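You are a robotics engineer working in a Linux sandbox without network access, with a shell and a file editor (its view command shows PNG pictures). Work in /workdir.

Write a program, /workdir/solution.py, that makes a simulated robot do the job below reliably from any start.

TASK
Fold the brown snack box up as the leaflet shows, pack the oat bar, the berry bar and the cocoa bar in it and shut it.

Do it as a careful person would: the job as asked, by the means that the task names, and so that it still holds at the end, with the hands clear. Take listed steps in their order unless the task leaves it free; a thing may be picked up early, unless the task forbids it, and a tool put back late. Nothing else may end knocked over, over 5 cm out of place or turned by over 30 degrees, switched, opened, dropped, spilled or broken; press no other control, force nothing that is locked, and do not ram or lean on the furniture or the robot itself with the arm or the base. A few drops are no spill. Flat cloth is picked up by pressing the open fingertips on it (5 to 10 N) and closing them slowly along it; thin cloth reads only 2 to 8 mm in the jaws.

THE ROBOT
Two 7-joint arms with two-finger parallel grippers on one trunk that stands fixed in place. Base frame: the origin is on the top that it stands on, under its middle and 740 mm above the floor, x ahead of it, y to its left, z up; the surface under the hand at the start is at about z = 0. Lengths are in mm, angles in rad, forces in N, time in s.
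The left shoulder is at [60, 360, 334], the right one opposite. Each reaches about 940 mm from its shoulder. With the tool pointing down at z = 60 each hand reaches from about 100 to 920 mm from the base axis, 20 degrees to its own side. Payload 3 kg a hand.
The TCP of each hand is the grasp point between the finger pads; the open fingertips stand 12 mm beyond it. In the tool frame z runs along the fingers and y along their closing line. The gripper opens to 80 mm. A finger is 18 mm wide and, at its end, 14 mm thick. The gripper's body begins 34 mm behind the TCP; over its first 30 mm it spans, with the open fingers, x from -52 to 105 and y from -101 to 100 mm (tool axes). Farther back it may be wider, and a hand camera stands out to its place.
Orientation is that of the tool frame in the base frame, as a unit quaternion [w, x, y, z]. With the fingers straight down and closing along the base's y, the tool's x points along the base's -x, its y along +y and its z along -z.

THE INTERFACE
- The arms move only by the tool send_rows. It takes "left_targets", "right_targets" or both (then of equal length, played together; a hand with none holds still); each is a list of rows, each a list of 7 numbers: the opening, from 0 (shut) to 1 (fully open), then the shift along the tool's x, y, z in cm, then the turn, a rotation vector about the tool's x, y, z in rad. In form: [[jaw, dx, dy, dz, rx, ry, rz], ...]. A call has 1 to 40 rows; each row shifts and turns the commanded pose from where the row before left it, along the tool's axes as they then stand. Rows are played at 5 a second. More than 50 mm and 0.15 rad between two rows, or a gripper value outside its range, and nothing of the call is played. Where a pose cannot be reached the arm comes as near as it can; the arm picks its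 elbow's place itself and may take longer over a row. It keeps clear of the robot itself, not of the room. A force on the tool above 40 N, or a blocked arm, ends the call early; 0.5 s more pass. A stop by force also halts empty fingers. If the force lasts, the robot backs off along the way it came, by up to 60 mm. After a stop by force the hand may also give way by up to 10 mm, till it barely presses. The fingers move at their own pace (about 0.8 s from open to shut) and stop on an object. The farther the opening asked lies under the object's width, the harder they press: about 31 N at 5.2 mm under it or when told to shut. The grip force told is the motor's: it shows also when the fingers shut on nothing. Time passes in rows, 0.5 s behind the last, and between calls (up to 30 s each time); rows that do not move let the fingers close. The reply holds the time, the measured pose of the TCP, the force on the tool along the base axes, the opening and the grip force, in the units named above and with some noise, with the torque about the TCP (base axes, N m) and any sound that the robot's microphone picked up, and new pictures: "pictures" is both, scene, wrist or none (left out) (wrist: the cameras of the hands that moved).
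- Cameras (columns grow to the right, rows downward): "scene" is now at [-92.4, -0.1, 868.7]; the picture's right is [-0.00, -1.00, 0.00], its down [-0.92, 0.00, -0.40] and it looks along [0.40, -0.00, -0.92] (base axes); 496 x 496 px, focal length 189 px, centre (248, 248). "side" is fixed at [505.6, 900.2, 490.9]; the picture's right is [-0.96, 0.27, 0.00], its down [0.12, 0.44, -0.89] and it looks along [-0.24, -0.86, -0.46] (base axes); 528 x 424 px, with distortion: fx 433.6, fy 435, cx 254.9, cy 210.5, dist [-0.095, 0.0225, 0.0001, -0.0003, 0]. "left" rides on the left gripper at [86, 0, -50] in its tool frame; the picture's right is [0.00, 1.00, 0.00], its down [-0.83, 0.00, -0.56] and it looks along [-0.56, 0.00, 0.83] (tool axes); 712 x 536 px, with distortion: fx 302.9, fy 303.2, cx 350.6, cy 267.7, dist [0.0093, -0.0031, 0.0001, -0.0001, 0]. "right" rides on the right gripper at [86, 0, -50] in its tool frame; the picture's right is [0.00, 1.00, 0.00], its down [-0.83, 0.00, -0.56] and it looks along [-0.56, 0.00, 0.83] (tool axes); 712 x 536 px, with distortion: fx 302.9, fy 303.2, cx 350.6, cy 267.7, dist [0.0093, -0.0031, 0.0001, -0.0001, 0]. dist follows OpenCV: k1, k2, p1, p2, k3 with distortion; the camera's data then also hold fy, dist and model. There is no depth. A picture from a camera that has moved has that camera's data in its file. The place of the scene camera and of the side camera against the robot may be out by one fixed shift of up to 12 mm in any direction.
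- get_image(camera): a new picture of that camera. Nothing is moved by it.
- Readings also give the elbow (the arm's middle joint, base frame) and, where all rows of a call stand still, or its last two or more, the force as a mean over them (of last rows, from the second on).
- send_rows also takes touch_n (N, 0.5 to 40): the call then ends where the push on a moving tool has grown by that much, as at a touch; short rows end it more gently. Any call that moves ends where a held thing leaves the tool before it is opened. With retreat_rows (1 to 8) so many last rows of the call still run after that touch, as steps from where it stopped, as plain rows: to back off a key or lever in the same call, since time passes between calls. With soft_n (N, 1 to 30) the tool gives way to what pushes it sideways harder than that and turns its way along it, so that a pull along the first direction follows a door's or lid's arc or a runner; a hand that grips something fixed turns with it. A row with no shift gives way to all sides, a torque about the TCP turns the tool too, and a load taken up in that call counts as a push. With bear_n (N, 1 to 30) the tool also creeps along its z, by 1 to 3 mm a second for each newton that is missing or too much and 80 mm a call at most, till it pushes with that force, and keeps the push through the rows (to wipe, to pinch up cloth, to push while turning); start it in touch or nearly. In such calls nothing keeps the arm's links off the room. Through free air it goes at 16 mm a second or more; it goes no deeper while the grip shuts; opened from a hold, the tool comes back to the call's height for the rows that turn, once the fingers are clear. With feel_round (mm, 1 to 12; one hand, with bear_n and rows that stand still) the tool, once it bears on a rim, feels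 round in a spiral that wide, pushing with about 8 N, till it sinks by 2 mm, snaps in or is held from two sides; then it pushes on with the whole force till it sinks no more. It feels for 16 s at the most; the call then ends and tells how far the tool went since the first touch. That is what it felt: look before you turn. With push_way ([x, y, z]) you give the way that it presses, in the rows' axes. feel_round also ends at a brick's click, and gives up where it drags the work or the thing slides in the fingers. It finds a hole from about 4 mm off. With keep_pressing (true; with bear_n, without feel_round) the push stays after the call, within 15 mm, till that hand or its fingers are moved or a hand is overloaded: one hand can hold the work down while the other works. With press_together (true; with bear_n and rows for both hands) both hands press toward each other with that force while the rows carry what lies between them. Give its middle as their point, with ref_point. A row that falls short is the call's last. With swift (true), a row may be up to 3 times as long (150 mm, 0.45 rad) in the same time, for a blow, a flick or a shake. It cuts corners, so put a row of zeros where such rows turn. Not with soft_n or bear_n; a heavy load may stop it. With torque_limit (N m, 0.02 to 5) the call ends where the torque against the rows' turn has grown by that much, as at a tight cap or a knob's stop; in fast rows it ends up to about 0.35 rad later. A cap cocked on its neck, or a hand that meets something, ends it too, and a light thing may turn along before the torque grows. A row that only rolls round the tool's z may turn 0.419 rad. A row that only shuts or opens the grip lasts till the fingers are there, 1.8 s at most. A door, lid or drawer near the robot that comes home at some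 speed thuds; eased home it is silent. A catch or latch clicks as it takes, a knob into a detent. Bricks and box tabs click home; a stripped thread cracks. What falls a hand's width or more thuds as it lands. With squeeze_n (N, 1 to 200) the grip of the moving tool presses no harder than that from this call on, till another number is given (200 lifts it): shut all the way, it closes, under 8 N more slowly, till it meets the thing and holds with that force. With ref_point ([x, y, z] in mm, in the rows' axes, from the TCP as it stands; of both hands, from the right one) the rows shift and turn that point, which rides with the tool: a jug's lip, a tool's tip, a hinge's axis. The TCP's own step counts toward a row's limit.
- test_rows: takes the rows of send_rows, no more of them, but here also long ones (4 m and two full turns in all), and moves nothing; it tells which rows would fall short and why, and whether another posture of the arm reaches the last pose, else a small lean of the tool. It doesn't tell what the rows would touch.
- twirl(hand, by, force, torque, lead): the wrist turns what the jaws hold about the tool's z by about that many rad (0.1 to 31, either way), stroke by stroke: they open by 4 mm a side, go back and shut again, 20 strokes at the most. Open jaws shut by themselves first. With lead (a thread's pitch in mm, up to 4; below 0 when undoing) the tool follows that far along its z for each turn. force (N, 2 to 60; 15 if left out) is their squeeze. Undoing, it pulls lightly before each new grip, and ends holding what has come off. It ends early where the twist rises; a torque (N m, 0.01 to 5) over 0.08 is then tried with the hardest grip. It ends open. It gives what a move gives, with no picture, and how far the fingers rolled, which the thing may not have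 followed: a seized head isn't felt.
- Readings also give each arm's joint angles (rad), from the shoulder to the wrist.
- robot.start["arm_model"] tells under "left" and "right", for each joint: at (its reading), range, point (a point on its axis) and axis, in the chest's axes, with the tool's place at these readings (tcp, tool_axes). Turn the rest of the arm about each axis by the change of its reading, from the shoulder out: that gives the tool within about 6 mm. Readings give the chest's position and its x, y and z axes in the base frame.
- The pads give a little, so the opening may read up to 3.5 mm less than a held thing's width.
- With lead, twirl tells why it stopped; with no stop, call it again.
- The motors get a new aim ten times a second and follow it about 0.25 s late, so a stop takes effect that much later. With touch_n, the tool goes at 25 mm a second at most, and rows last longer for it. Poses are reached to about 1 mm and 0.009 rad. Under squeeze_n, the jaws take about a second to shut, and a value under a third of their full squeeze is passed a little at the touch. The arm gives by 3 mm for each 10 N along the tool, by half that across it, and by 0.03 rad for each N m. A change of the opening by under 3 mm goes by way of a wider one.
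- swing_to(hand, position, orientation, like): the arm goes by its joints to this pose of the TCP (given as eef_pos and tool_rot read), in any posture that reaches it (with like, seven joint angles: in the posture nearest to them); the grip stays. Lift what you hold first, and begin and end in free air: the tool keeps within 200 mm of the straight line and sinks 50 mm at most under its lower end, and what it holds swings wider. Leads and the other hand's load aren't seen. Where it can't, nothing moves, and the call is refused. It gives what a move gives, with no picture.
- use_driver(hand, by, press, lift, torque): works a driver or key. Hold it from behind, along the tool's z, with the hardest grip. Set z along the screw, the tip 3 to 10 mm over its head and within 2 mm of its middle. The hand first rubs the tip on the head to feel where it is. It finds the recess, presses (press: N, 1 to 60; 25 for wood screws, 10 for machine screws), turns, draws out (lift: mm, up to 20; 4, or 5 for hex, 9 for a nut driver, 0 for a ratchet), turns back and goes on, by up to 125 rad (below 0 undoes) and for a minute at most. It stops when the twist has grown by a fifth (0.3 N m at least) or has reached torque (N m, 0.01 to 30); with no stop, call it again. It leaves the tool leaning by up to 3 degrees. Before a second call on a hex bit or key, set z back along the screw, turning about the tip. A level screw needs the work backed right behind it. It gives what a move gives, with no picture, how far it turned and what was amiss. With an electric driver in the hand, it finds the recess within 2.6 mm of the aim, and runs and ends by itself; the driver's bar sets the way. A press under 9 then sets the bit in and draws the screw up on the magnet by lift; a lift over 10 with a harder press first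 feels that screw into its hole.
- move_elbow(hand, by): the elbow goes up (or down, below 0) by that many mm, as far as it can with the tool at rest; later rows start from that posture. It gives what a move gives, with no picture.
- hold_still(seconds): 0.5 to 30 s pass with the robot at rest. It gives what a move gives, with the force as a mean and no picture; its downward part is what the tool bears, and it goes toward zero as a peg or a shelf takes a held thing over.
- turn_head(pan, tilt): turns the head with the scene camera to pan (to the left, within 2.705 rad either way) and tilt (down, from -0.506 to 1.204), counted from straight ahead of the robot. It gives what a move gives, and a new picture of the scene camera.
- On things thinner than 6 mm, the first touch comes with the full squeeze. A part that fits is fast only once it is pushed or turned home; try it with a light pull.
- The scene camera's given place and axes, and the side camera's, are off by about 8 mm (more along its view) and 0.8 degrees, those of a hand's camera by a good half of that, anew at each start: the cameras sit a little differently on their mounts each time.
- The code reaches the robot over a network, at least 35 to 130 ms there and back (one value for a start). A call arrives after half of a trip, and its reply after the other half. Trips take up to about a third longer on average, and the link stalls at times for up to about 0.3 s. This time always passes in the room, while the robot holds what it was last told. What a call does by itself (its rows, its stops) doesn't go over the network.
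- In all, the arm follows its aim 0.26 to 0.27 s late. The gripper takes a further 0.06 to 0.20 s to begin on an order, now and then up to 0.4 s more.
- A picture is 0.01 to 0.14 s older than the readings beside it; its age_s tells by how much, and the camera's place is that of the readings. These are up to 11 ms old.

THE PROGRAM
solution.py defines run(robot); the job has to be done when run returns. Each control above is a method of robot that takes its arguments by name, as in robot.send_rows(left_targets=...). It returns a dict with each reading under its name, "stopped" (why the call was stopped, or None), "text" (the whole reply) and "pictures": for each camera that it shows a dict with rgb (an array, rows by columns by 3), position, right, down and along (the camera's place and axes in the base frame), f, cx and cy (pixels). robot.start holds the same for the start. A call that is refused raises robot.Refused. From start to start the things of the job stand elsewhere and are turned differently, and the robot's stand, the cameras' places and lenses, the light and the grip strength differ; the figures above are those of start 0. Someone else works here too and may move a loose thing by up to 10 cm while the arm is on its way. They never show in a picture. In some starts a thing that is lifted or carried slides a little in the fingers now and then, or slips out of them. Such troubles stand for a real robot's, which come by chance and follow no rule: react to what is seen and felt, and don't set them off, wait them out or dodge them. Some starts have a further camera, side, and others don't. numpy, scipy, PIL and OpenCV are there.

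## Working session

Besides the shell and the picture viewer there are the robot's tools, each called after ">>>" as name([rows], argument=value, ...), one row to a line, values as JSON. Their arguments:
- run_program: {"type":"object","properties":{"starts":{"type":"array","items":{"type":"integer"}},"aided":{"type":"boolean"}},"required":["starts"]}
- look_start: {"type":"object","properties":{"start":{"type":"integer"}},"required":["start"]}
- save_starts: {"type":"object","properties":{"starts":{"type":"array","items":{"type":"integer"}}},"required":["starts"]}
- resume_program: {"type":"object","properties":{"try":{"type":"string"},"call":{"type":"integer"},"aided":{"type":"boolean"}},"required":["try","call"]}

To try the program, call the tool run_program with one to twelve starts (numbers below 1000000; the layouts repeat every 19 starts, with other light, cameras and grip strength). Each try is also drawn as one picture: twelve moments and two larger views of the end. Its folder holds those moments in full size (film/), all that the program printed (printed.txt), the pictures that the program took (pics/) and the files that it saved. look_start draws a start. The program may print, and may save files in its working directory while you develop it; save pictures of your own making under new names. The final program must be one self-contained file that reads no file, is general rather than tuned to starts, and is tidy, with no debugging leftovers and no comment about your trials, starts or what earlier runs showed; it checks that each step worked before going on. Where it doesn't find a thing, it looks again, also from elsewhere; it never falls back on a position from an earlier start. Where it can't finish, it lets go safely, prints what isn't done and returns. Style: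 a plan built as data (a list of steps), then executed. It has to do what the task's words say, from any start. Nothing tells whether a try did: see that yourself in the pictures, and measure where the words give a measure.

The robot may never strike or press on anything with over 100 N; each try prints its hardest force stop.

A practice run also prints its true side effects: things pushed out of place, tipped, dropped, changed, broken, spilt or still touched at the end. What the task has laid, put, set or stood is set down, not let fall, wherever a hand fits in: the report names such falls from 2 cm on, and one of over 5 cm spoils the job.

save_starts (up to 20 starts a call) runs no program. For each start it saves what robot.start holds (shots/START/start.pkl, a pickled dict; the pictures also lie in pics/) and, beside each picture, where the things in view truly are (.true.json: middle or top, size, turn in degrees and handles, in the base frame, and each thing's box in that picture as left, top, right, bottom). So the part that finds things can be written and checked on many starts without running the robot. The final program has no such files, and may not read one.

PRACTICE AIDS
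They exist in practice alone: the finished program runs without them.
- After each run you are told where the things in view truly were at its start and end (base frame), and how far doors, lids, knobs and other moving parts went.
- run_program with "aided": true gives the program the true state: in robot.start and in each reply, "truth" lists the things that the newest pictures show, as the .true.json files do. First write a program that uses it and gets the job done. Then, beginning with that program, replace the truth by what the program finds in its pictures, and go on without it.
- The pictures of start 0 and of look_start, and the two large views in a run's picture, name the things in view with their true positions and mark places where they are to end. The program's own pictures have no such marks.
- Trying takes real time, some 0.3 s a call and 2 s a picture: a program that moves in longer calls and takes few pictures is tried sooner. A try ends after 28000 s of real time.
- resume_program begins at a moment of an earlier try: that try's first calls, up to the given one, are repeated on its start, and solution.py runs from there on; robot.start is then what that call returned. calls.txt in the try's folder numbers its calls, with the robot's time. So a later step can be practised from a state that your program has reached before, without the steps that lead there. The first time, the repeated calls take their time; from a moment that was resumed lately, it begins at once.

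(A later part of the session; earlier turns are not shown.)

```bash
cd /workdir && sed -n 1,380p job.py
```

```text
# ---------------------------------------------------------------- the job

ATTEMPTS = 8
LEAFLET_ASIDE = 512         # the leaflet stands this far out while the box is folded
WORK_AREA = [(0, -425), (425, -425), (425, 345), (0, 345)]
SURVEY = [(330, 440), (400, -450), (230, 0), (200, 520), (200, -520), (480, 250), (480, -250), (200, 250), (200, -250)]
BAR_IGNORES = ('box', 'ahead')
PACKING = (316, 33, 0)      # where the box is packed and shut
OPEN_BOX = Box(PACKING, 0, {'side+': 90, 'side-': 90, 'back': 32, 'flap': 60, 'wing+': 92, 'wing-': 92})
IN_TRAY = {'oat': (-62, -62), 'berry': (0, -25), 'cocoa': (38, 38)}     # v where a bar is set down and where it ends


class Job:
    def __init__(self, robot):
        self.room = Room()
        self.arms = Arms(robot, self.room)
        self.eyes = Eyes(self.arms)
        self.places, self.leaflet_home, self.first_views, self.overview = {}, None, [], (None, [])

    @property
    def box(self):
        return self.room.box

    # ---- looking

    def view(self, targets, distance=300, hands=OTHER, azimuth=None):
        """A picture of one of the targets by a hand's camera, if one can get there."""
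        def effort(way):
            (p, R), (q, S) = way.poses[0], self.arms.aim[way.hand]
            return norm(p - q) / 60 + (3 * norm(rotvec(R.T @ S)) if azimuth is None else abs(wrap(way.detail - azimuth)) / 3)

        ways = [way._replace(cost=way.cost + effort(way)) for target in targets for way in viewing_ways(target, distance, hands)]
        for _ in range(3):
            track = self.arms.choose(ways)
            if track:
                self.arms.park(OTHER[track.way.hand])
                self.arms.rise(track.way.hand)
                self.arms.grip(track.way.hand, 1.0)
                if self.arms.try_swing(track.way.hand, track.Q[0], search=True):
                    return self.eyes.take(track.way.hand)
        return []

    def viewpoints(self):
        """Pictures of the table from ever other places."""
        for hand in OTHER:
            self.arms.park(hand)
        if self.overview[0] is not self.arms.reply:
            self.overview = (self.arms.reply, self.eyes.take('scene', *OTHER))
        yield self.overview[1]
        for target in SURVEY:
            yield self.view([vec(*target, 0)], 400) + self.eyes.take('scene')

    def search(self, what, find):
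        for views in self.viewpoints():
            found = find(views)
            if found is not None:
                return found
        raise Trouble(f'the {what} is nowhere to be seen')

    def locate_bar(self, name):
        self.note(name, self.search(f'{name} bar', lambda views: self.eyes.find_thing(views, name)))

    def note(self, name, place):
        self.places[name], self.room.things[name] = place, block(place, SIZES[name])
        if self.in_tray(place):
            del self.room.things[name]

    def in_tray(self, place):
        return self.box.angles['front'] > 60 and np.abs(self.box.local(vec(*place[:3]))).max() < 90

    def confirm(self, *hands, panels=(), within=8):
        """Makes sure that the box still lies where the hands have come to, and takes its exact place."""
        def stayed(within):
            return share > 0.85 and norm(box.xy - before.xy) < within and abs(box.yaw - before.yaw) < within / 2.5

        before, views = self.box, self.eyes.take(*hands)
        share, box = self.eyes.fit_box(views, before, panels)
        if not stayed(3.5):
            share, box = self.eyes.fit_box(views + self.eyes.take('scene'), before, panels)
        if share > 0.85:
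            self.room.box = box
        if not stayed(within):
            raise Trouble('the box is not where it was')

    def recognise(self, views, panels=(), expected=None):
        return self.eyes.find_box(views, self.box, panels, expected) if views else None

    def inspect(self, panels=(), expected=None):
        """Looks at the box from above and measures those creases."""
        for azimuth, distance in ((None, 300), (90, 330), (180, 380)):
            points = self.box.outline(panels or ['floor'])
            target = (points.min(0) + points.max(0) + self.box.at(0, 0, 0)) / 3 * (1, 1, 0) + 30 * Z
            views = self.view([target], distance, azimuth=azimuth) + self.eyes.take('scene')
            box = self.recognise(views, panels, expected)
            if box:
                self.room.box = box
                return
            self.right_tray(views)
        self.room.box = self.search('box', lambda views: self.recognise(views, panels, expected))

    def right_tray(self, views):
        """The open box can also rest on its lid; if it does, presses the tray down again."""
        standing = self.box
        tipped = 10 < standing.angles['back'] < 60 and self.eyes.find_box(views, lid_pressed(standing), ('floor',))
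        if tipped and tipped.angles['floor'] > 10:
            self.room.box = tipped
            track = self.arms.choose(righting_ways(tipped), ('box',))
            try:
                if track:
                    hand = self.arms.begin(track)
                    self.arms.move(hand, track.way.poses[1], touch_n=12, may_stop=True)
                    self.arms.rise(hand, 160)
            finally:
                self.room.box = standing.moved(tipped.xy, tipped.yaw)

    def find_things(self):
        for hand in OTHER:
            self.arms.rise(hand, 360)
        self.room.easel, self.first_views = self.search('leaflet', lambda views: (place := self.eyes.find_leaflet(views)) and (place, views))
        self.leaflet_home = self.room.easel
        self.find_blank()
        self.find_wall()

    def find_blank(self):
        seen = self.search('box', self.recognise)
        self.room.box = self.box.moved(seen.xy, seen.yaw)

    def find_wall(self):
        self.eyes.table_end = self.search("table's end", self.eyes.find_table)
        self.room.wall = self.eyes.table_end - 32

    def calibrate(self):
        """Views of the flat blank from several sides show how the cameras really sit."""
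        self.find_blank()
        middles = [self.box.at(u, v, 0) for u, v in ((0, -70), (60, 20), (-60, 20), (60, -160), (-60, -160))]
        corners = [self.box.at(u, v, 0) for u in (95, -95) for v in (150, -145, -300)]
        views = []
        for hand, (targets, distance, azimuth) in product(OTHER, ((middles, 350, 0), (corners, 150, 90), (middles, 280, 180),
                                                                  (corners, 150, -90), (middles, 230, -90))):
            views += self.view([p for p in targets if p[0] > 90], distance, [hand], azimuth)
        views += next(self.viewpoints())
        box = self.eyes.calibrate(views, self.box)
        if not box:
            raise Trouble('the pictures of the blank do not agree')
        self.room.box, self.leaflet_home = box, self.eyes.find_leaflet(self.first_views) or self.leaflet_home
        self.room.easel = self.search('leaflet', self.eyes.find_leaflet)
        self.find_wall()
        battery = self.eyes.find_thing(views[-3:], 'battery')
        if battery:
            self.note('battery', battery)

    # ---- making room

    def move_leaflet(self, home=None):
        """Sets the leaflet down at its home, or else straight out of the way."""
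        arms = self.arms
        for attempt in range(3):
            self.room.easel = xy, yaw = self.search('leaflet', self.eyes.find_leaflet)
            goal = home or (vec(LEAFLET_ASIDE, xy[1]), 0)
            if norm(xy - goal[0]) < 12 + 6 * attempt and abs(yaw - goal[1]) < 3 + attempt:
                return
            track = arms.choose(leaflet_ways((xy, yaw), goal), ('easel', 'ahead'))
            if not track or attempt == 2:
                raise Trouble('the leaflet does not get to its place')
            hand, side = arms.begin(track), track.way.detail
            seen = self.eyes.find_leaflet(self.eyes.take('scene', OTHER[hand]))
            if seen is None or norm((seen[0] - xy) * (1, 1 if home else 0.2)) < 20:
                if arms.move(hand, track.way.poses[1], touch_n=4, may_stop=True):
                    arms.move(hand, (*on_leaflet(xy, yaw, side), 0.3), step=6)
                    arms.grip(hand, 0.0)
                    arms.move(hand, on_leaflet(xy, yaw, side, lift=3), on_leaflet(*goal, side, lift=3),
                              on_leaflet(*goal, side), step=8, may_stop=True)
                    arms.grip(hand, 0.8)
                    arms.shift(hand, on_leaflet(*goal, side, before=12)[0] - on_leaflet(*goal, side)[0])
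                arms.shift(hand, -70 * arms.aim[hand][1][:, 2], step=20)
            arms.rise(hand, 340)

    def put_leaflet_back(self):
        if self.leaflet_home:
            self.move_leaflet(self.leaflet_home)

    def make_way_for_leaflet(self):
        """Draws the box toward the robot till the leaflet's place is free."""
        for _ in range(3 * bool(self.leaflet_home)):
            (x, _), yaw = self.leaflet_home
            foot = x - 96.5 - 210 * abs(sin(yaw))
            by = min(self.box.outline()[:, 0].max() + 15 - foot, self.box.xy[0] - 150)
            if by > 10 and self.box.angles['lid'] > 75:
                self.draw_back(by)
            elif by > 10:
                self.bring(self.box.moved(self.box.xy - (by, 0), self.box.yaw))

    def work_area(self):
        return cv2.convexHull(np.float32([*WORK_AREA, *self.box.outline()[:, :2]]))

    def clear_bar(self, name):
        for other in IN_TRAY:
            if other == name or other not in self.places:
                self.locate_bar(other)
        if reaches_into(self.places[name], self.work_area()):
            self.park_bar(name)
            self.locate_bar(name)
            if reaches_into(self.places[name], self.work_area()):
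                raise Trouble(f'the {name} bar is still in the way')

    def surroundings(self, name, box):
        """What a bar and the hand on it keep clear of; the folded box counts for a bar that lies outside it."""
        things = {other: block for other, block in self.room.things.items() if other != name}
        if box.angles['back'] > 10 and not self.in_tray(self.places[name]):
            things.update(lid=box.hull(('lid', 'flap', 'wing+', 'wing-')), tray=box.hull(('floor', 'side+', 'side-')))
        return things

    def clearance(self, name, places):
        outlines, things = np.array([footprint(place) for place in places]) + CARD * Z, self.surroundings(name, self.box)
        gaps = np.minimum(block_gap(outlines, 0, things.values()), easel_gap(outlines, 0, *self.room.easel))
        return np.where(self.eyes.on_table(outlines).all(1), gaps, -99)

    def picks(self, name, leans, lift, places=None, box=None):
        """Tracks to pick a bar up where it lies, or at one of the places."""
        self.room.things.pop(name, None)
        things, self.room.things = self.room.things, self.surroundings(name, box or self.box)
        tracks = self.arms.options(bar_ways([(self.places[name], 0)] if places is None else places, leans, OTHER, lift), BAR_IGNORES)
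        self.room.things = things
        return tracks

    def park_bar(self, name):
        """Lays a bar on bare table beside the work, where a hand gets at it easily; else hands it over on the blank."""
        place, area = self.places[name], self.work_area()
        picks = self.picks(name, (0, 18, -18, 36, -30), 45)
        if not picks:
            return self.drag_bar(name)
        spots = [Place(x, self.eyes.table_end + y, 0, yaw)
                 for x, y, yaw in product(range(190, 570, 30), range(130, TABLE_WIDTH - 50, 30), (0, 90))]
        spots = [(spot, norm(vec(*spot[:2]) - place[:2]) / 25 + max(0, 80 - gap) / 4)
                 for spot, gap in zip(spots, self.clearance(name, spots)) if gap > 35 and not reaches_into(spot, area, 15)
                 and (spot.x < 500 or abs(spot.y - self.room.easel[0][1]) > 420)]
        patches, bare = np.array([footprint(spot, 150, 96) for spot, _ in spots]), False
        for views in self.viewpoints():
            bare = bare | self.eyes.bare(views, patches)
            free = [spot for spot, share in zip(spots, bare.mean(1)) if share > 0.97]
            handy = {t.way.detail[0]._replace(yaw=t.way.detail[0].yaw % 180): t.way.cost
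                     for t in self.picks(name, (0,), 65, free, OPEN_BOX) if t.room > 12}
            if self.move_bar(name, picks, list(handy.items()), 45):
                return
        middle = [(Place(x, 0, 0, yaw), 0) for x, yaw in product((280, 340), (0, 90))]
        if self.box.angles['side+'] > 10 or not self.move_bar(name, picks, middle, 45):
            raise Trouble(f'no free place for the {name} bar')

    def drag_bar(self, name):
        """Draws a bar over the table to where a hand can get astride it."""
        place, ends = self.places[name], []
        for length, direction in product((45, 80), range(0, 360, 30)):
            way = [Place(*vec(*place[:3]) + part * length * heading(direction), place.yaw) for part in np.linspace(0, 1, 6)]
            gaps = self.clearance(name, way)
            if gaps[1:].min() > min(gaps[0] - 1, 5) and gaps[-1] > 12:
                ends.append((way[-1], length / 10 + max(0, 45 - gaps[-1]) / 3))
        for end in dict.fromkeys(pick.way.detail[0][:3] for pick in self.picks(name, (0, 18, -18), 45, ends)):
            track = self.arms.choose(dragging_ways(place, vec(*end) - place[:3]), BAR_IGNORES)
            if track:
                hand = self.arms.begin(track)
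                by = vec(*self.confirm_bar(hand, name, place)[:3]) - place[:3]
                return self.drag(hand, *[(p + by, R) for p, R in track.way.poses[1:]], 5)
        raise Trouble(f'the {name} bar is out of reach')

    def confirm_bar(self, hand, name, place):
        views = self.eyes.take(hand)
        seen = self.eyes.find_thing(views, name) or self.eyes.fit_thing(views, name, [(place.x, place.y, place.yaw)], 35, 0.5)
        if seen is None:
            self.arms.shun(hand)
        if seen is None or norm(vec(*seen[:2]) - place[:2]) > 30 or abs(wrap(seen.yaw - place.yaw, 180)) > 20:
            raise Trouble(f'the {name} bar is not where it was')
        return seen._replace(yaw=place.yaw + wrap(seen.yaw - place.yaw, 180))

    def move_bar(self, name, picks, goals, lift, follow=lambda hand, goal: goal):
        """Picks a bar up and sets it down at one of the goals; returns the hand, or None if none can."""
        arms = self.arms
        puts = {(hand, lean): arms.options(bar_ways(goals, (lean,), (hand,), lift), BAR_IGNORES)[:40]
                for hand, lean in {(pick.way.hand, pick.way.detail[1]) for pick in picks}}
        pairs = [(merit(min(pick.room, put.room), pick.cost + put.cost + 4 * norm(put.Q[-1] - pick.Q[-1])), pick, put)
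                 for pick in picks for put in puts[pick.way.hand, pick.way.detail[1]]]
        if not pairs:
            return None
        _, pick, put = max(pairs, key=lambda pair: pair[0])
        hand, (start, lean) = pick.way.hand, pick.way.detail
        arms.park(OTHER[hand])
        arms.begin(pick)
        start, goal = self.confirm_bar(hand, name, start), put.way.detail[0]
        arms.move(hand, on_bar(start, lean, 40))
        arms.move(hand, on_bar(start, lean), touch_n=4, may_stop=True)
        arms.grip(hand, 0.0, squeeze_n=16)
        self.room.carrier = hand
        self.check_held(hand, name)
        arms.move(hand, on_bar(start, lean, lift), step=20)
        self.check_held(hand, name)
        arms.glide(hand, put.Q[-1])
        goal = follow(hand, goal)
        self.check_held(hand, name)
        arms.move(hand, on_bar(goal, lean, lift), on_bar(goal, lean, 24), step=20)
        arms.move(hand, on_bar(goal, lean, -1), touch_n=3, may_stop=True)
        self.set_down(hand)
        self.note(name, goal)
        return hand

    def check_held(self, hand, name):
        if self.arms.width(hand) < 12:
            raise Trouble(f'the {name} bar is not in the fingers')

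    def set_down(self, hand):
        self.room.carrier = None
        self.arms.grip(hand, min(1.0, (max(self.arms.width(hand), 34) + 12) / 80), squeeze_n=200)
        self.arms.rise(hand)

    def bring(self, goal):
        """Takes the box to where both hands can work on it; with a wall to grip, that goes exactly."""
        walled, battery = self.box.angles['side+'] > 65, self.places.get('battery')
        while battery and block_gap(footprint(battery, *BATTERY[:2]) + CARD * Z, 0, goal.blocks()) < 10:
            goal = goal.moved(goal.xy - (5, 0), goal.yaw)
        for _ in range(10):
            if norm(goal.xy - self.box.xy) < 9 and abs(goal.yaw - self.box.yaw) < (2.5 if walled else 24):
                return
            (self.carry if walled else self.slide)(goal)
        raise Trouble('the box does not get to its place')

    def reach_box(self, ways, ignore=(), within=15):
        """Has a hand ready for the best of these ways, which it returns."""
        track = self.arms.choose(ways, ignore)
        if not track:
            raise Trouble('no hand gets at the box')
        self.confirm(self.arms.begin(track), within=within)
        return track.way

    def drag(self, hand, start, end, force):
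        """Presses the fingertips on a thing and slides it over the table."""
        arms = self.arms
        arms.move(hand, (start[0] + 5 * Z, start[1]))
        arms.move(hand, still=10, bear_n=force, push=-Z)
        arms.shift(hand, end[0] - start[0], step=4, bear_n=force, push=-Z, may_stop=True)
        arms.rise(hand, start[0][2] + 70)

    def slide(self, goal):
        way = self.reach_box(sliding_ways(self.box, goal), within=8)
        self.drag(way.hand, *way.poses[1:3], 10)
        self.room.box = way.detail
        self.inspect()

    def carry(self, goal):
        arms = self.arms
        way = self.reach_box([way._replace(cost=way.cost + 40 * (parts - 1), detail=(*way.detail, parts))
                              for parts in (1, 2, 4) for way in carrying_ways(self.box, stops(self.box, goal, parts)[1])])
        hand, (*grip, parts) = way.hand, way.detail
        end = stops(self.box, goal, parts)[1]
        count = math.ceil(max(norm(end.xy - self.box.xy) / 15, abs(end.yaw - self.box.yaw) / 4, 1))
        path = [on_wall(stop, *grip) for stop in stops(self.box, end, count)]
        arms.move(hand, path[0])
        arms.grip(hand, 0.0)
        arms.move(hand, *path[1:], may_stop=True)
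        self.room.box = end
        arms.grip(hand, 0.5)
        arms.rise(hand)
        self.confirm(hand, within=30)

    def draw_back(self, by):
        arms, track = self.arms, self.arms.choose(hooking_ways(self.box, by), ('easel', 'box'))
        if not track:
            raise Trouble('no hand gets behind the box')
        hand = arms.begin(track)
        if arms.move(hand, track.way.poses[1], touch_n=5, may_stop=True):
            arms.move(hand, track.way.poses[2], step=8)
            arms.shift(hand, 6 * X)
            self.room.box = self.box.moved(self.box.at(-by, 0, 0), self.box.yaw)
        arms.rise(hand, 120)
        self.inspect()

    # ---- folding

    def plan_pair(self, workers, holders, extra=lambda worker, holder: 0, ignore=(), then=None):
        holders, box = self.room.tracks(holders, ignore), self.box
        self.room.box = then or box
```

```bash
cd /workdir && sed -n 380,710p job.py
```

```text
        self.room.box = then or box
        workers, self.room.box = self.room.tracks(workers), box
        worker, holder, room = best_pair(workers, holders, extra)
        if room < LEAST_ROOM:
            raise Trouble('there is no room for both hands')
        return worker, holder

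    def begin_pair(self, *ways, ignore=(), panels=()):
        worker, holder = self.plan_pair(*ways, ignore=ignore)
        self.arms.engaged.add(self.arms.begin(worker))
        self.arms.begin(holder)
        self.arms.engaged.clear()
        self.confirm(*OTHER, panels=panels)
        return worker.way, holder.way

    def hold(self, hand, pose, force=25):
        """Presses the card on the table till this hand moves again."""
        self.arms.move(hand, (pose[0] + Z * (6 + 9 * abs(pose[1][2, 0])), pose[1]), step=25)
        self.arms.move(hand, still=8, bear_n=7, push=-Z)
        self.press(hand, force)
        self.arms.engaged.add(hand)

    def press(self, hand, force):
        for _ in range(3):
            missing = force - self.arms.force(hand)[2]
            if abs(missing) > 2:
                self.arms.shift(hand, -Z * missing / 4)

    def hold_for(self, *ways, force=25, **options):
        """Holds the card down with one hand and has the other ready; returns that one's way."""
        worker, holder = self.begin_pair(*ways, **options)
        u, v, azimuth, lean = holder.detail
        self.hold(holder.hand, tips_at(self.box, vec(u, v, CARD), down(azimuth, lean)), force)
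        return worker.hand, worker.detail

    def catch(self, hand, lifter, push):
        """Rubs a panel's edge up off the table; the first pass only loosens the crease."""
        arms, length, met, loose = self.arms, lifter.edge.length, None, False
        for _ in range(6):
            arms.move(hand, lifter.pose(length + 6, 12), lifter.pose(length + 4, 5))
            arms.move(hand, still=7, bear_n=3)
            arms.move(hand, still=8, bear_n=push, push=lifter.inward)
            met = met or lifter.place(*arms.pose(hand))[0]
            rise = np.linspace(0, 0.55 * length, 8) if loose else np.linspace(0, 12 + length / 4, 7)
            outs = np.sqrt(length ** 2 - (rise + loose * length / 8) ** 2)
            p, R = arms.aim[hand]
            arms.move(hand, *[(p + lifter.inward * (outs[0] - out) + Z * z, R) for out, z in zip(outs[1:], rise[1:])],
                      bear_n=push, push=lifter.inward)
            held = -arms.force(hand) @ lifter.inward > 2
            if held and loose:
                return met
            loose = loose or held
            arms.move(hand, lifter.pose(length + 8, lifter.place(*arms.pose(hand))[1] + 4))
        raise Trouble('the edge slips off the finger')

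    def fold_over(self, hand, name, detail, top, seconds):
        """Bends a panel well past where it is to stay, since it springs back."""
        arms, edge, angle = self.arms, EDGES[name], self.box.angles[name]
        lifter, length = Lifter(self.box, edge, *detail), edge.length
        if angle > 35:
            arms.move(hand, lifter.pose(length + 6, length * sin(min(angle, 50)) - 12))
        else:
            met = self.catch(hand, lifter, 17)
            if angle < 5:
                lifter.edge = edge._replace(crease=edge.crease + np.clip(met + 2 - length, -4, 4))
        self.press(OTHER[hand], 14)
        path = [lifter.folding(a) for a in (58, 65, 75, *np.linspace(90, top, 2 + int(top - 90) // 12))]
        arms.move(hand, *path, step=8)
        arms.wait(seconds)
        arms.move(hand, *path[::-1], lifter.pose(length * cos(50) + 5, length - 8), step=10)
        arms.move(hand, lifter.pose(length * cos(50) + 10, length + 45))

    def fold_side(self, name):
        hand, detail = self.hold_for(*side_ways(self.box, name))
        self.fold_over(hand, name, detail, 142, 10)

    def fold_ear(self, name):
        start = self.box.angles[name] - 20
        hand, detail = self.hold_for(*ear_ways(self.box, name, start, 160), force=14)
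        path = [peg(self.box, name, a, *detail) for a in np.linspace(start, 160, 13)]
        self.arms.move(hand, peg(self.box, name, start, *detail, 70), path[0], step=25)
        self.arms.move(hand, *path[1:], step=7)
        self.arms.wait(1)
        self.arms.move(hand, *path[:4:-2])
        self.arms.rise(hand)

    def raise_front(self):
        """Bends the front wall up and its upper creases over."""
        arms = self.arms
        hand, detail = self.hold_for(*front_ways(self.box), ignore=('box',))
        lifter, length = Lifter(self.box, EDGES['front'], *detail), EDGES['front'].length
        self.catch(hand, lifter, 12)
        arms.move(hand, *[lifter.pose(length * cos(a), length * sin(a) - 14) for a in (55, 68, 80, 88)], step=10)
        over = [lifter.pose(*inner_wall(80, top, top / 5, 35)) for top in (30, 42, 54, 66, 78)]
        arms.move(hand, *over, step=8)
        arms.wait(2)
        arms.move(hand, *over[3:0:-1], lifter.pose(10, 85), lifter.pose(35, 85), lifter.pose(45, 115), step=15)

    def roll_over(self):
        """One finger rolls the inner wall in, the other backs the front wall; sliding down both, they set the tabs."""
        arms = self.arms
        hand, (u, azimuth) = self.hold_for(*fork_ways(self.box), force=18, panels=FRONT)

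        def go(*points, **options):
            arms.move(hand, *[fork(self.box, u, azimuth, *point) for point in points], **{'step': 8, **options})

        def lean(outward, upward):
            missing = (arms.force(hand) @ self.box.R + (0, outward, upward)) * (0, 1, 1)
            arms.shift(hand, self.box.R @ missing * 0.35, still=3, may_stop=True)

        path = front_path(self.box)
        if self.box.angles['front'] > 70:
            go((-30, 28, 80), (-30, 28, 52), (-26, 12, 38), (-23, 5, 38), step=20)
        elif limp(self.box):
            go(path[0], step=40)
            go(*path[1:], (-23, 5, 38))
        else:
            go(path[0], step=40)
            go(*path[1:])
            go((-25, 33, 52), step=40, still=1)
            go((-24, 33, 39), *[(-23, outer, 38) for outer in (26, 19, 12, 5)], still=1)
        go((-26, 2, 28), (-30, 2, 18), (-30, 2, 11))
        for inside, z in ((-23, 11), (-16, 12), (-9, 13.5)):
            go((inside, 2, z), still=2, may_stop=True)
            self.press(OTHER[hand], 18)
        go((-3, -3, 14), step=40, still=4, may_stop=True)
        for _ in range(6):
            if arms.width(hand) > 10.5:
                self.press(OTHER[hand], 22)
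                lean(10, 2)
        lean(1, 0)
        if arms.width(hand) < 12:
            for jaw, rows in ((0.0, 14), (0.2, 10)):
                arms.grip(hand, jaw, squeeze_n=6, may_stop=True)
                arms.move(hand, still=rows, bear_n=24, may_stop=True)
        arms.grip(hand, 0.4, squeeze_n=200, may_stop=True)

    def raise_back(self):
        """Tips the tray over its back crease, while the lid lies on the table."""
        arms, way = self.arms, self.reach_box(tipping_ways(self.box), within=8)
        hand, path = way.hand, [tipping(self.box, *way.detail, a) for a in np.linspace(0, 90, 16)]
        arms.move(hand, path[0])
        arms.grip(hand, 0.0)
        arms.move(hand, *path[1:])
        arms.wait(10)
        arms.move(hand, *path[-2:0:-1])
        arms.move(hand, path[0], touch_n=6, may_stop=True)
        arms.grip(hand, 0.5)

    def fold_on_lid(self, name, top, seconds):
        arms, standing = self.arms, self.box
        worker, holder = self.plan_pair(*lid_part_ways(standing, name), ignore=('box',), then=lid_pressed(standing))
        arms.park(worker.way.hand)
        other = arms.begin(holder)
        self.confirm(other, within=10)
        arms.move(other, *holder.way.poses[1:-1], step=20)
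        self.hold(other, holder.way.poses[-1])
        self.room.box = lid_pressed(self.box)
        try:
            hand = arms.begin(worker)
            self.confirm(*OTHER, within=15)
            self.fold_over(hand, name, worker.way.detail, top, seconds)
            arms.park(hand)
            arms.release(other)
            arms.move(other, *holder.way.poses[-2::-1], step=20)
        finally:
            self.room.box = self.box.folded({part: standing.angles[part] for part in ('floor', 'back', 'lid')})

    # ---- packing and shutting

    def misplaced(self, name):
        corners = self.box.local(footprint(self.places[name]))
        return np.abs(corners[:, 0]).max() > 76 or not -92 < corners[:, 1].min() < corners[:, 1].max() < IN_TRAY[name][1] + 27

    def pack(self, name):
        def follow_box(hand, goal):
            before = self.box
            self.room.box = self.recognise(self.eyes.take(hand, 'scene')) or before
            return Place(*self.box.at(0, first, CARD), goal.yaw + self.box.yaw - before.yaw)

        arms, (first, last) = self.arms, IN_TRAY[name]
        self.locate_bar(name)
        if self.misplaced(name):
            goals = [(Place(*self.box.at(0, first, CARD), self.box.yaw), 0)]
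            behind_lid = self.box.local(vec(*self.places[name][:3]))[1] < -90
            lift = self.box.outline()[:, 2].max() + 15 if behind_lid else 65
            hand = self.move_bar(name, self.picks(name, (0,), lift), goals, lift, follow_box)
            if not hand:
                self.park_bar(name)
                raise Trouble(f'the {name} bar is hard to reach')
            if last != first:
                R = arms.aim[hand][1]
                arms.grip(hand, 0.0)
                arms.move(hand, *[(self.box.at(0, first + 44, z), R) for z in (85, 45)])
                arms.move(hand, (self.box.at(0, first + 44, 24), R), touch_n=4)
                arms.move(hand, (self.box.at(0, last + 32, 24), R), step=5)
                arms.move(hand, *[(self.box.at(0, last + 38, z), R) for z in (24, 85)])
        views = self.view([self.box.at(0, 0, 20)])
        self.room.box = self.recognise(views) or self.box
        place = self.eyes.find_thing(views, name) if views else None
        if place is not None:
            self.note(name, place)
        if place is None or self.misplaced(name):
            raise Trouble(f'the {name} bar does not lie in its place in the box')

    def shut(self):
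        """The right hand swings the lid over, the left one stops the box and tucks the flap in."""
        arms, path = self.arms, lid_path(self.box)
        pusher_way, tucker_way = self.begin_pair(*shutting_ways(self.box))
        u = tucker_way.detail

        def push(*path, step):
            arms.move('right', *[pusher(self.box, *pusher_way.detail, *at) for at in path], step=step)

        arms.move('left', tucker(self.box, u, 125, 45, 30), tucker(self.box, u, 93.5, 40, 30), step=20)
        push(path[1], step=40)
        push(*path[2:], step=12)
        arms.move('left', tucker(self.box, u, 140, 45, 30), tucker(self.box, u, 140, 125))
        push([149], [155], step=6)
        standing, self.room.box = self.box, self.box.folded({'back': 90, 'lid': 62})
        try:
            self.confirm(*OTHER, panels=('lid', 'flap'), within=20)
        finally:
            self.room.box = self.box.folded({part: standing.angles[part] for part in SHUT})
        flap = self.box.angles['flap']
        push([156], step=3)
        arms.move('left', on_flap(self.box, u, 156, flap, 25, 50), on_flap(self.box, u, 156, flap, 10))
        arms.move('left', *[on_flap(self.box, u, 156, a) for a in np.linspace(flap, 104, 7)], step=5)
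        for total in (159, 162, 165, 168):
            push([total], step=3)
            arms.move('left', on_flap(self.box, u, total, 105), step=5)
        push([171], step=3)
        arms.shift('left', self.box.R @ vec(0, 15, 6), step=8)
        push([175], [180], step=3)
        arms.rise('left', 120)
        arms.wait(2)
        arms.shift('right', self.box.R @ vec(0, -30, 110))

    # ---- carrying the plan out

    def let_go(self):
        arms = self.arms
        if self.room.carrier:
            arms.wait(1)
            if arms.width(self.room.carrier) > 12:
                arms.shift(self.room.carrier, Z * (15 - arms.aim[self.room.carrier][0][2]), touch_n=3, may_stop=True)
            self.set_down(self.room.carrier)
        for hand in sorted(OTHER, key=lambda hand: hand in arms.engaged):
            if arms.jaw[hand] < 0.4 and arms.width(hand) > 1:
                arms.grip(hand, 0.5, may_stop=True)
            arms.rise(hand)

    def holds(self, step):
        """Whether the creases stand within the step's ranges, and its tabs have been heard to click."""
        if self.arms.clicks < 2 * bool(step.latched):
            self.inspect((*step.result, *step.latched))
            return False
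        expected = {name: (low + high) / 2 for name, (low, high) in step.result.items()}
        self.inspect(tuple(expected), {**expected, **step.latched})
        return all(low <= self.box.angles[name] <= high for name, (low, high) in step.result.items())

    def carry_out(self, step):
        """Tries a step till it has worked; returns why not if it does not."""
        self.room.failed.clear()
        for _ in range(ATTEMPTS):
            reason = None
            try:
                if step.station:
                    self.bring(self.box.moved(step.station[:2], step.station[2]))
                step.action(self, *step.arguments)
            except (Trouble, self.arms.robot.Refused) as trouble:
                reason = str(trouble)
            try:
                self.let_go()
                if step.result:
                    reason = None if self.holds(step) else reason or 'the card does not stay folded'
                elif reason and step.station:
                    self.inspect()
            except (Trouble, self.arms.robot.Refused) as trouble:
                reason = str(trouble)
            if not reason:
                return None
        return reason

    def withdraw(self):
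        for hand in OTHER:
            self.arms.park(hand)


# words, action and its arguments, where the box lies for it (x, y, yaw), the range for each crease afterwards,
# the creases that the two tabs then hold
Step = namedtuple('Step', 'words action arguments station result latched', defaults=((), None, None, {}))
SHUT = {'back': (80, 98), 'lid': (84, 100)}

PLAN = [
    Step('find the box and the leaflet', Job.find_things),
    Step('set the leaflet aside', Job.move_leaflet),
    Step('calibrate the cameras', Job.calibrate),
    *[Step(f'take the {name} bar out of the way', Job.clear_bar, (name,)) for name in IN_TRAY],
    Step('fold the first side wall up', Job.fold_side, ('side+',), (212, -40, -12), {'side+': (72, 96)}),
    Step('fold the second side wall up', Job.fold_side, ('side-',), (212, -30, -90), {'side-': (72, 96)}),
    *[Step('fold an ear in', Job.fold_ear, (name,), station, {name: (74, 118)})
      for name, station in (('front ear-', (212, -30, -90)), ('front ear+', (212, -30, -90)),
                            ('back ear+', (255, -40, 0)), ('back ear-', (255, -40, 0)))],
    Step('fold the front wall up', Job.raise_front, (), (285, -60, 0), {'front': (26, 75), 'top': (8, 65), 'inner': (-12, 32)}),
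    Step('roll the front wall over till its tabs click', Job.roll_over, (), (285, -60, 0),
         {'front': (78, 100)}, {'top': 87, 'inner': 92}),
    Step('fold the back wall up', Job.raise_back, (), (292, 20, 0), {'back': (24, 50)}),
    Step('fold the flap', Job.fold_on_lid, ('flap', 108, 2), (285, 238, 0), {'flap': (42, 80)}),
    Step('fold the first wing', Job.fold_on_lid, ('wing+', 160, 10), (225, 190, 0), {'wing+': (85, 105)}),
    Step('fold the second wing', Job.fold_on_lid, ('wing-', 160, 10), (300, 232, 0), {'wing-': (85, 105)}),
    *[Step(f'pack the {name} bar', Job.pack, (name,), PACKING) for name in IN_TRAY],
    Step('shut the lid', Job.shut, (), PACKING, SHUT)]

TIDYING = [
    Step("move the box out of the leaflet's place", Job.make_way_for_leaflet),
    Step('put the leaflet back', Job.put_leaflet_back)]

LEAVING = [Step('take the hands away', Job.withdraw)]


def run(robot):
    job = Job(robot)
    for steps in (PLAN, TIDYING, LEAVING):
        for k, step in enumerate(steps):
            reason = job.carry_out(step)
            if reason:
                print(f'Could not {step.words}: {reason}. Not done:', '; '.join(later.words for later in steps[k:]))
                break
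```

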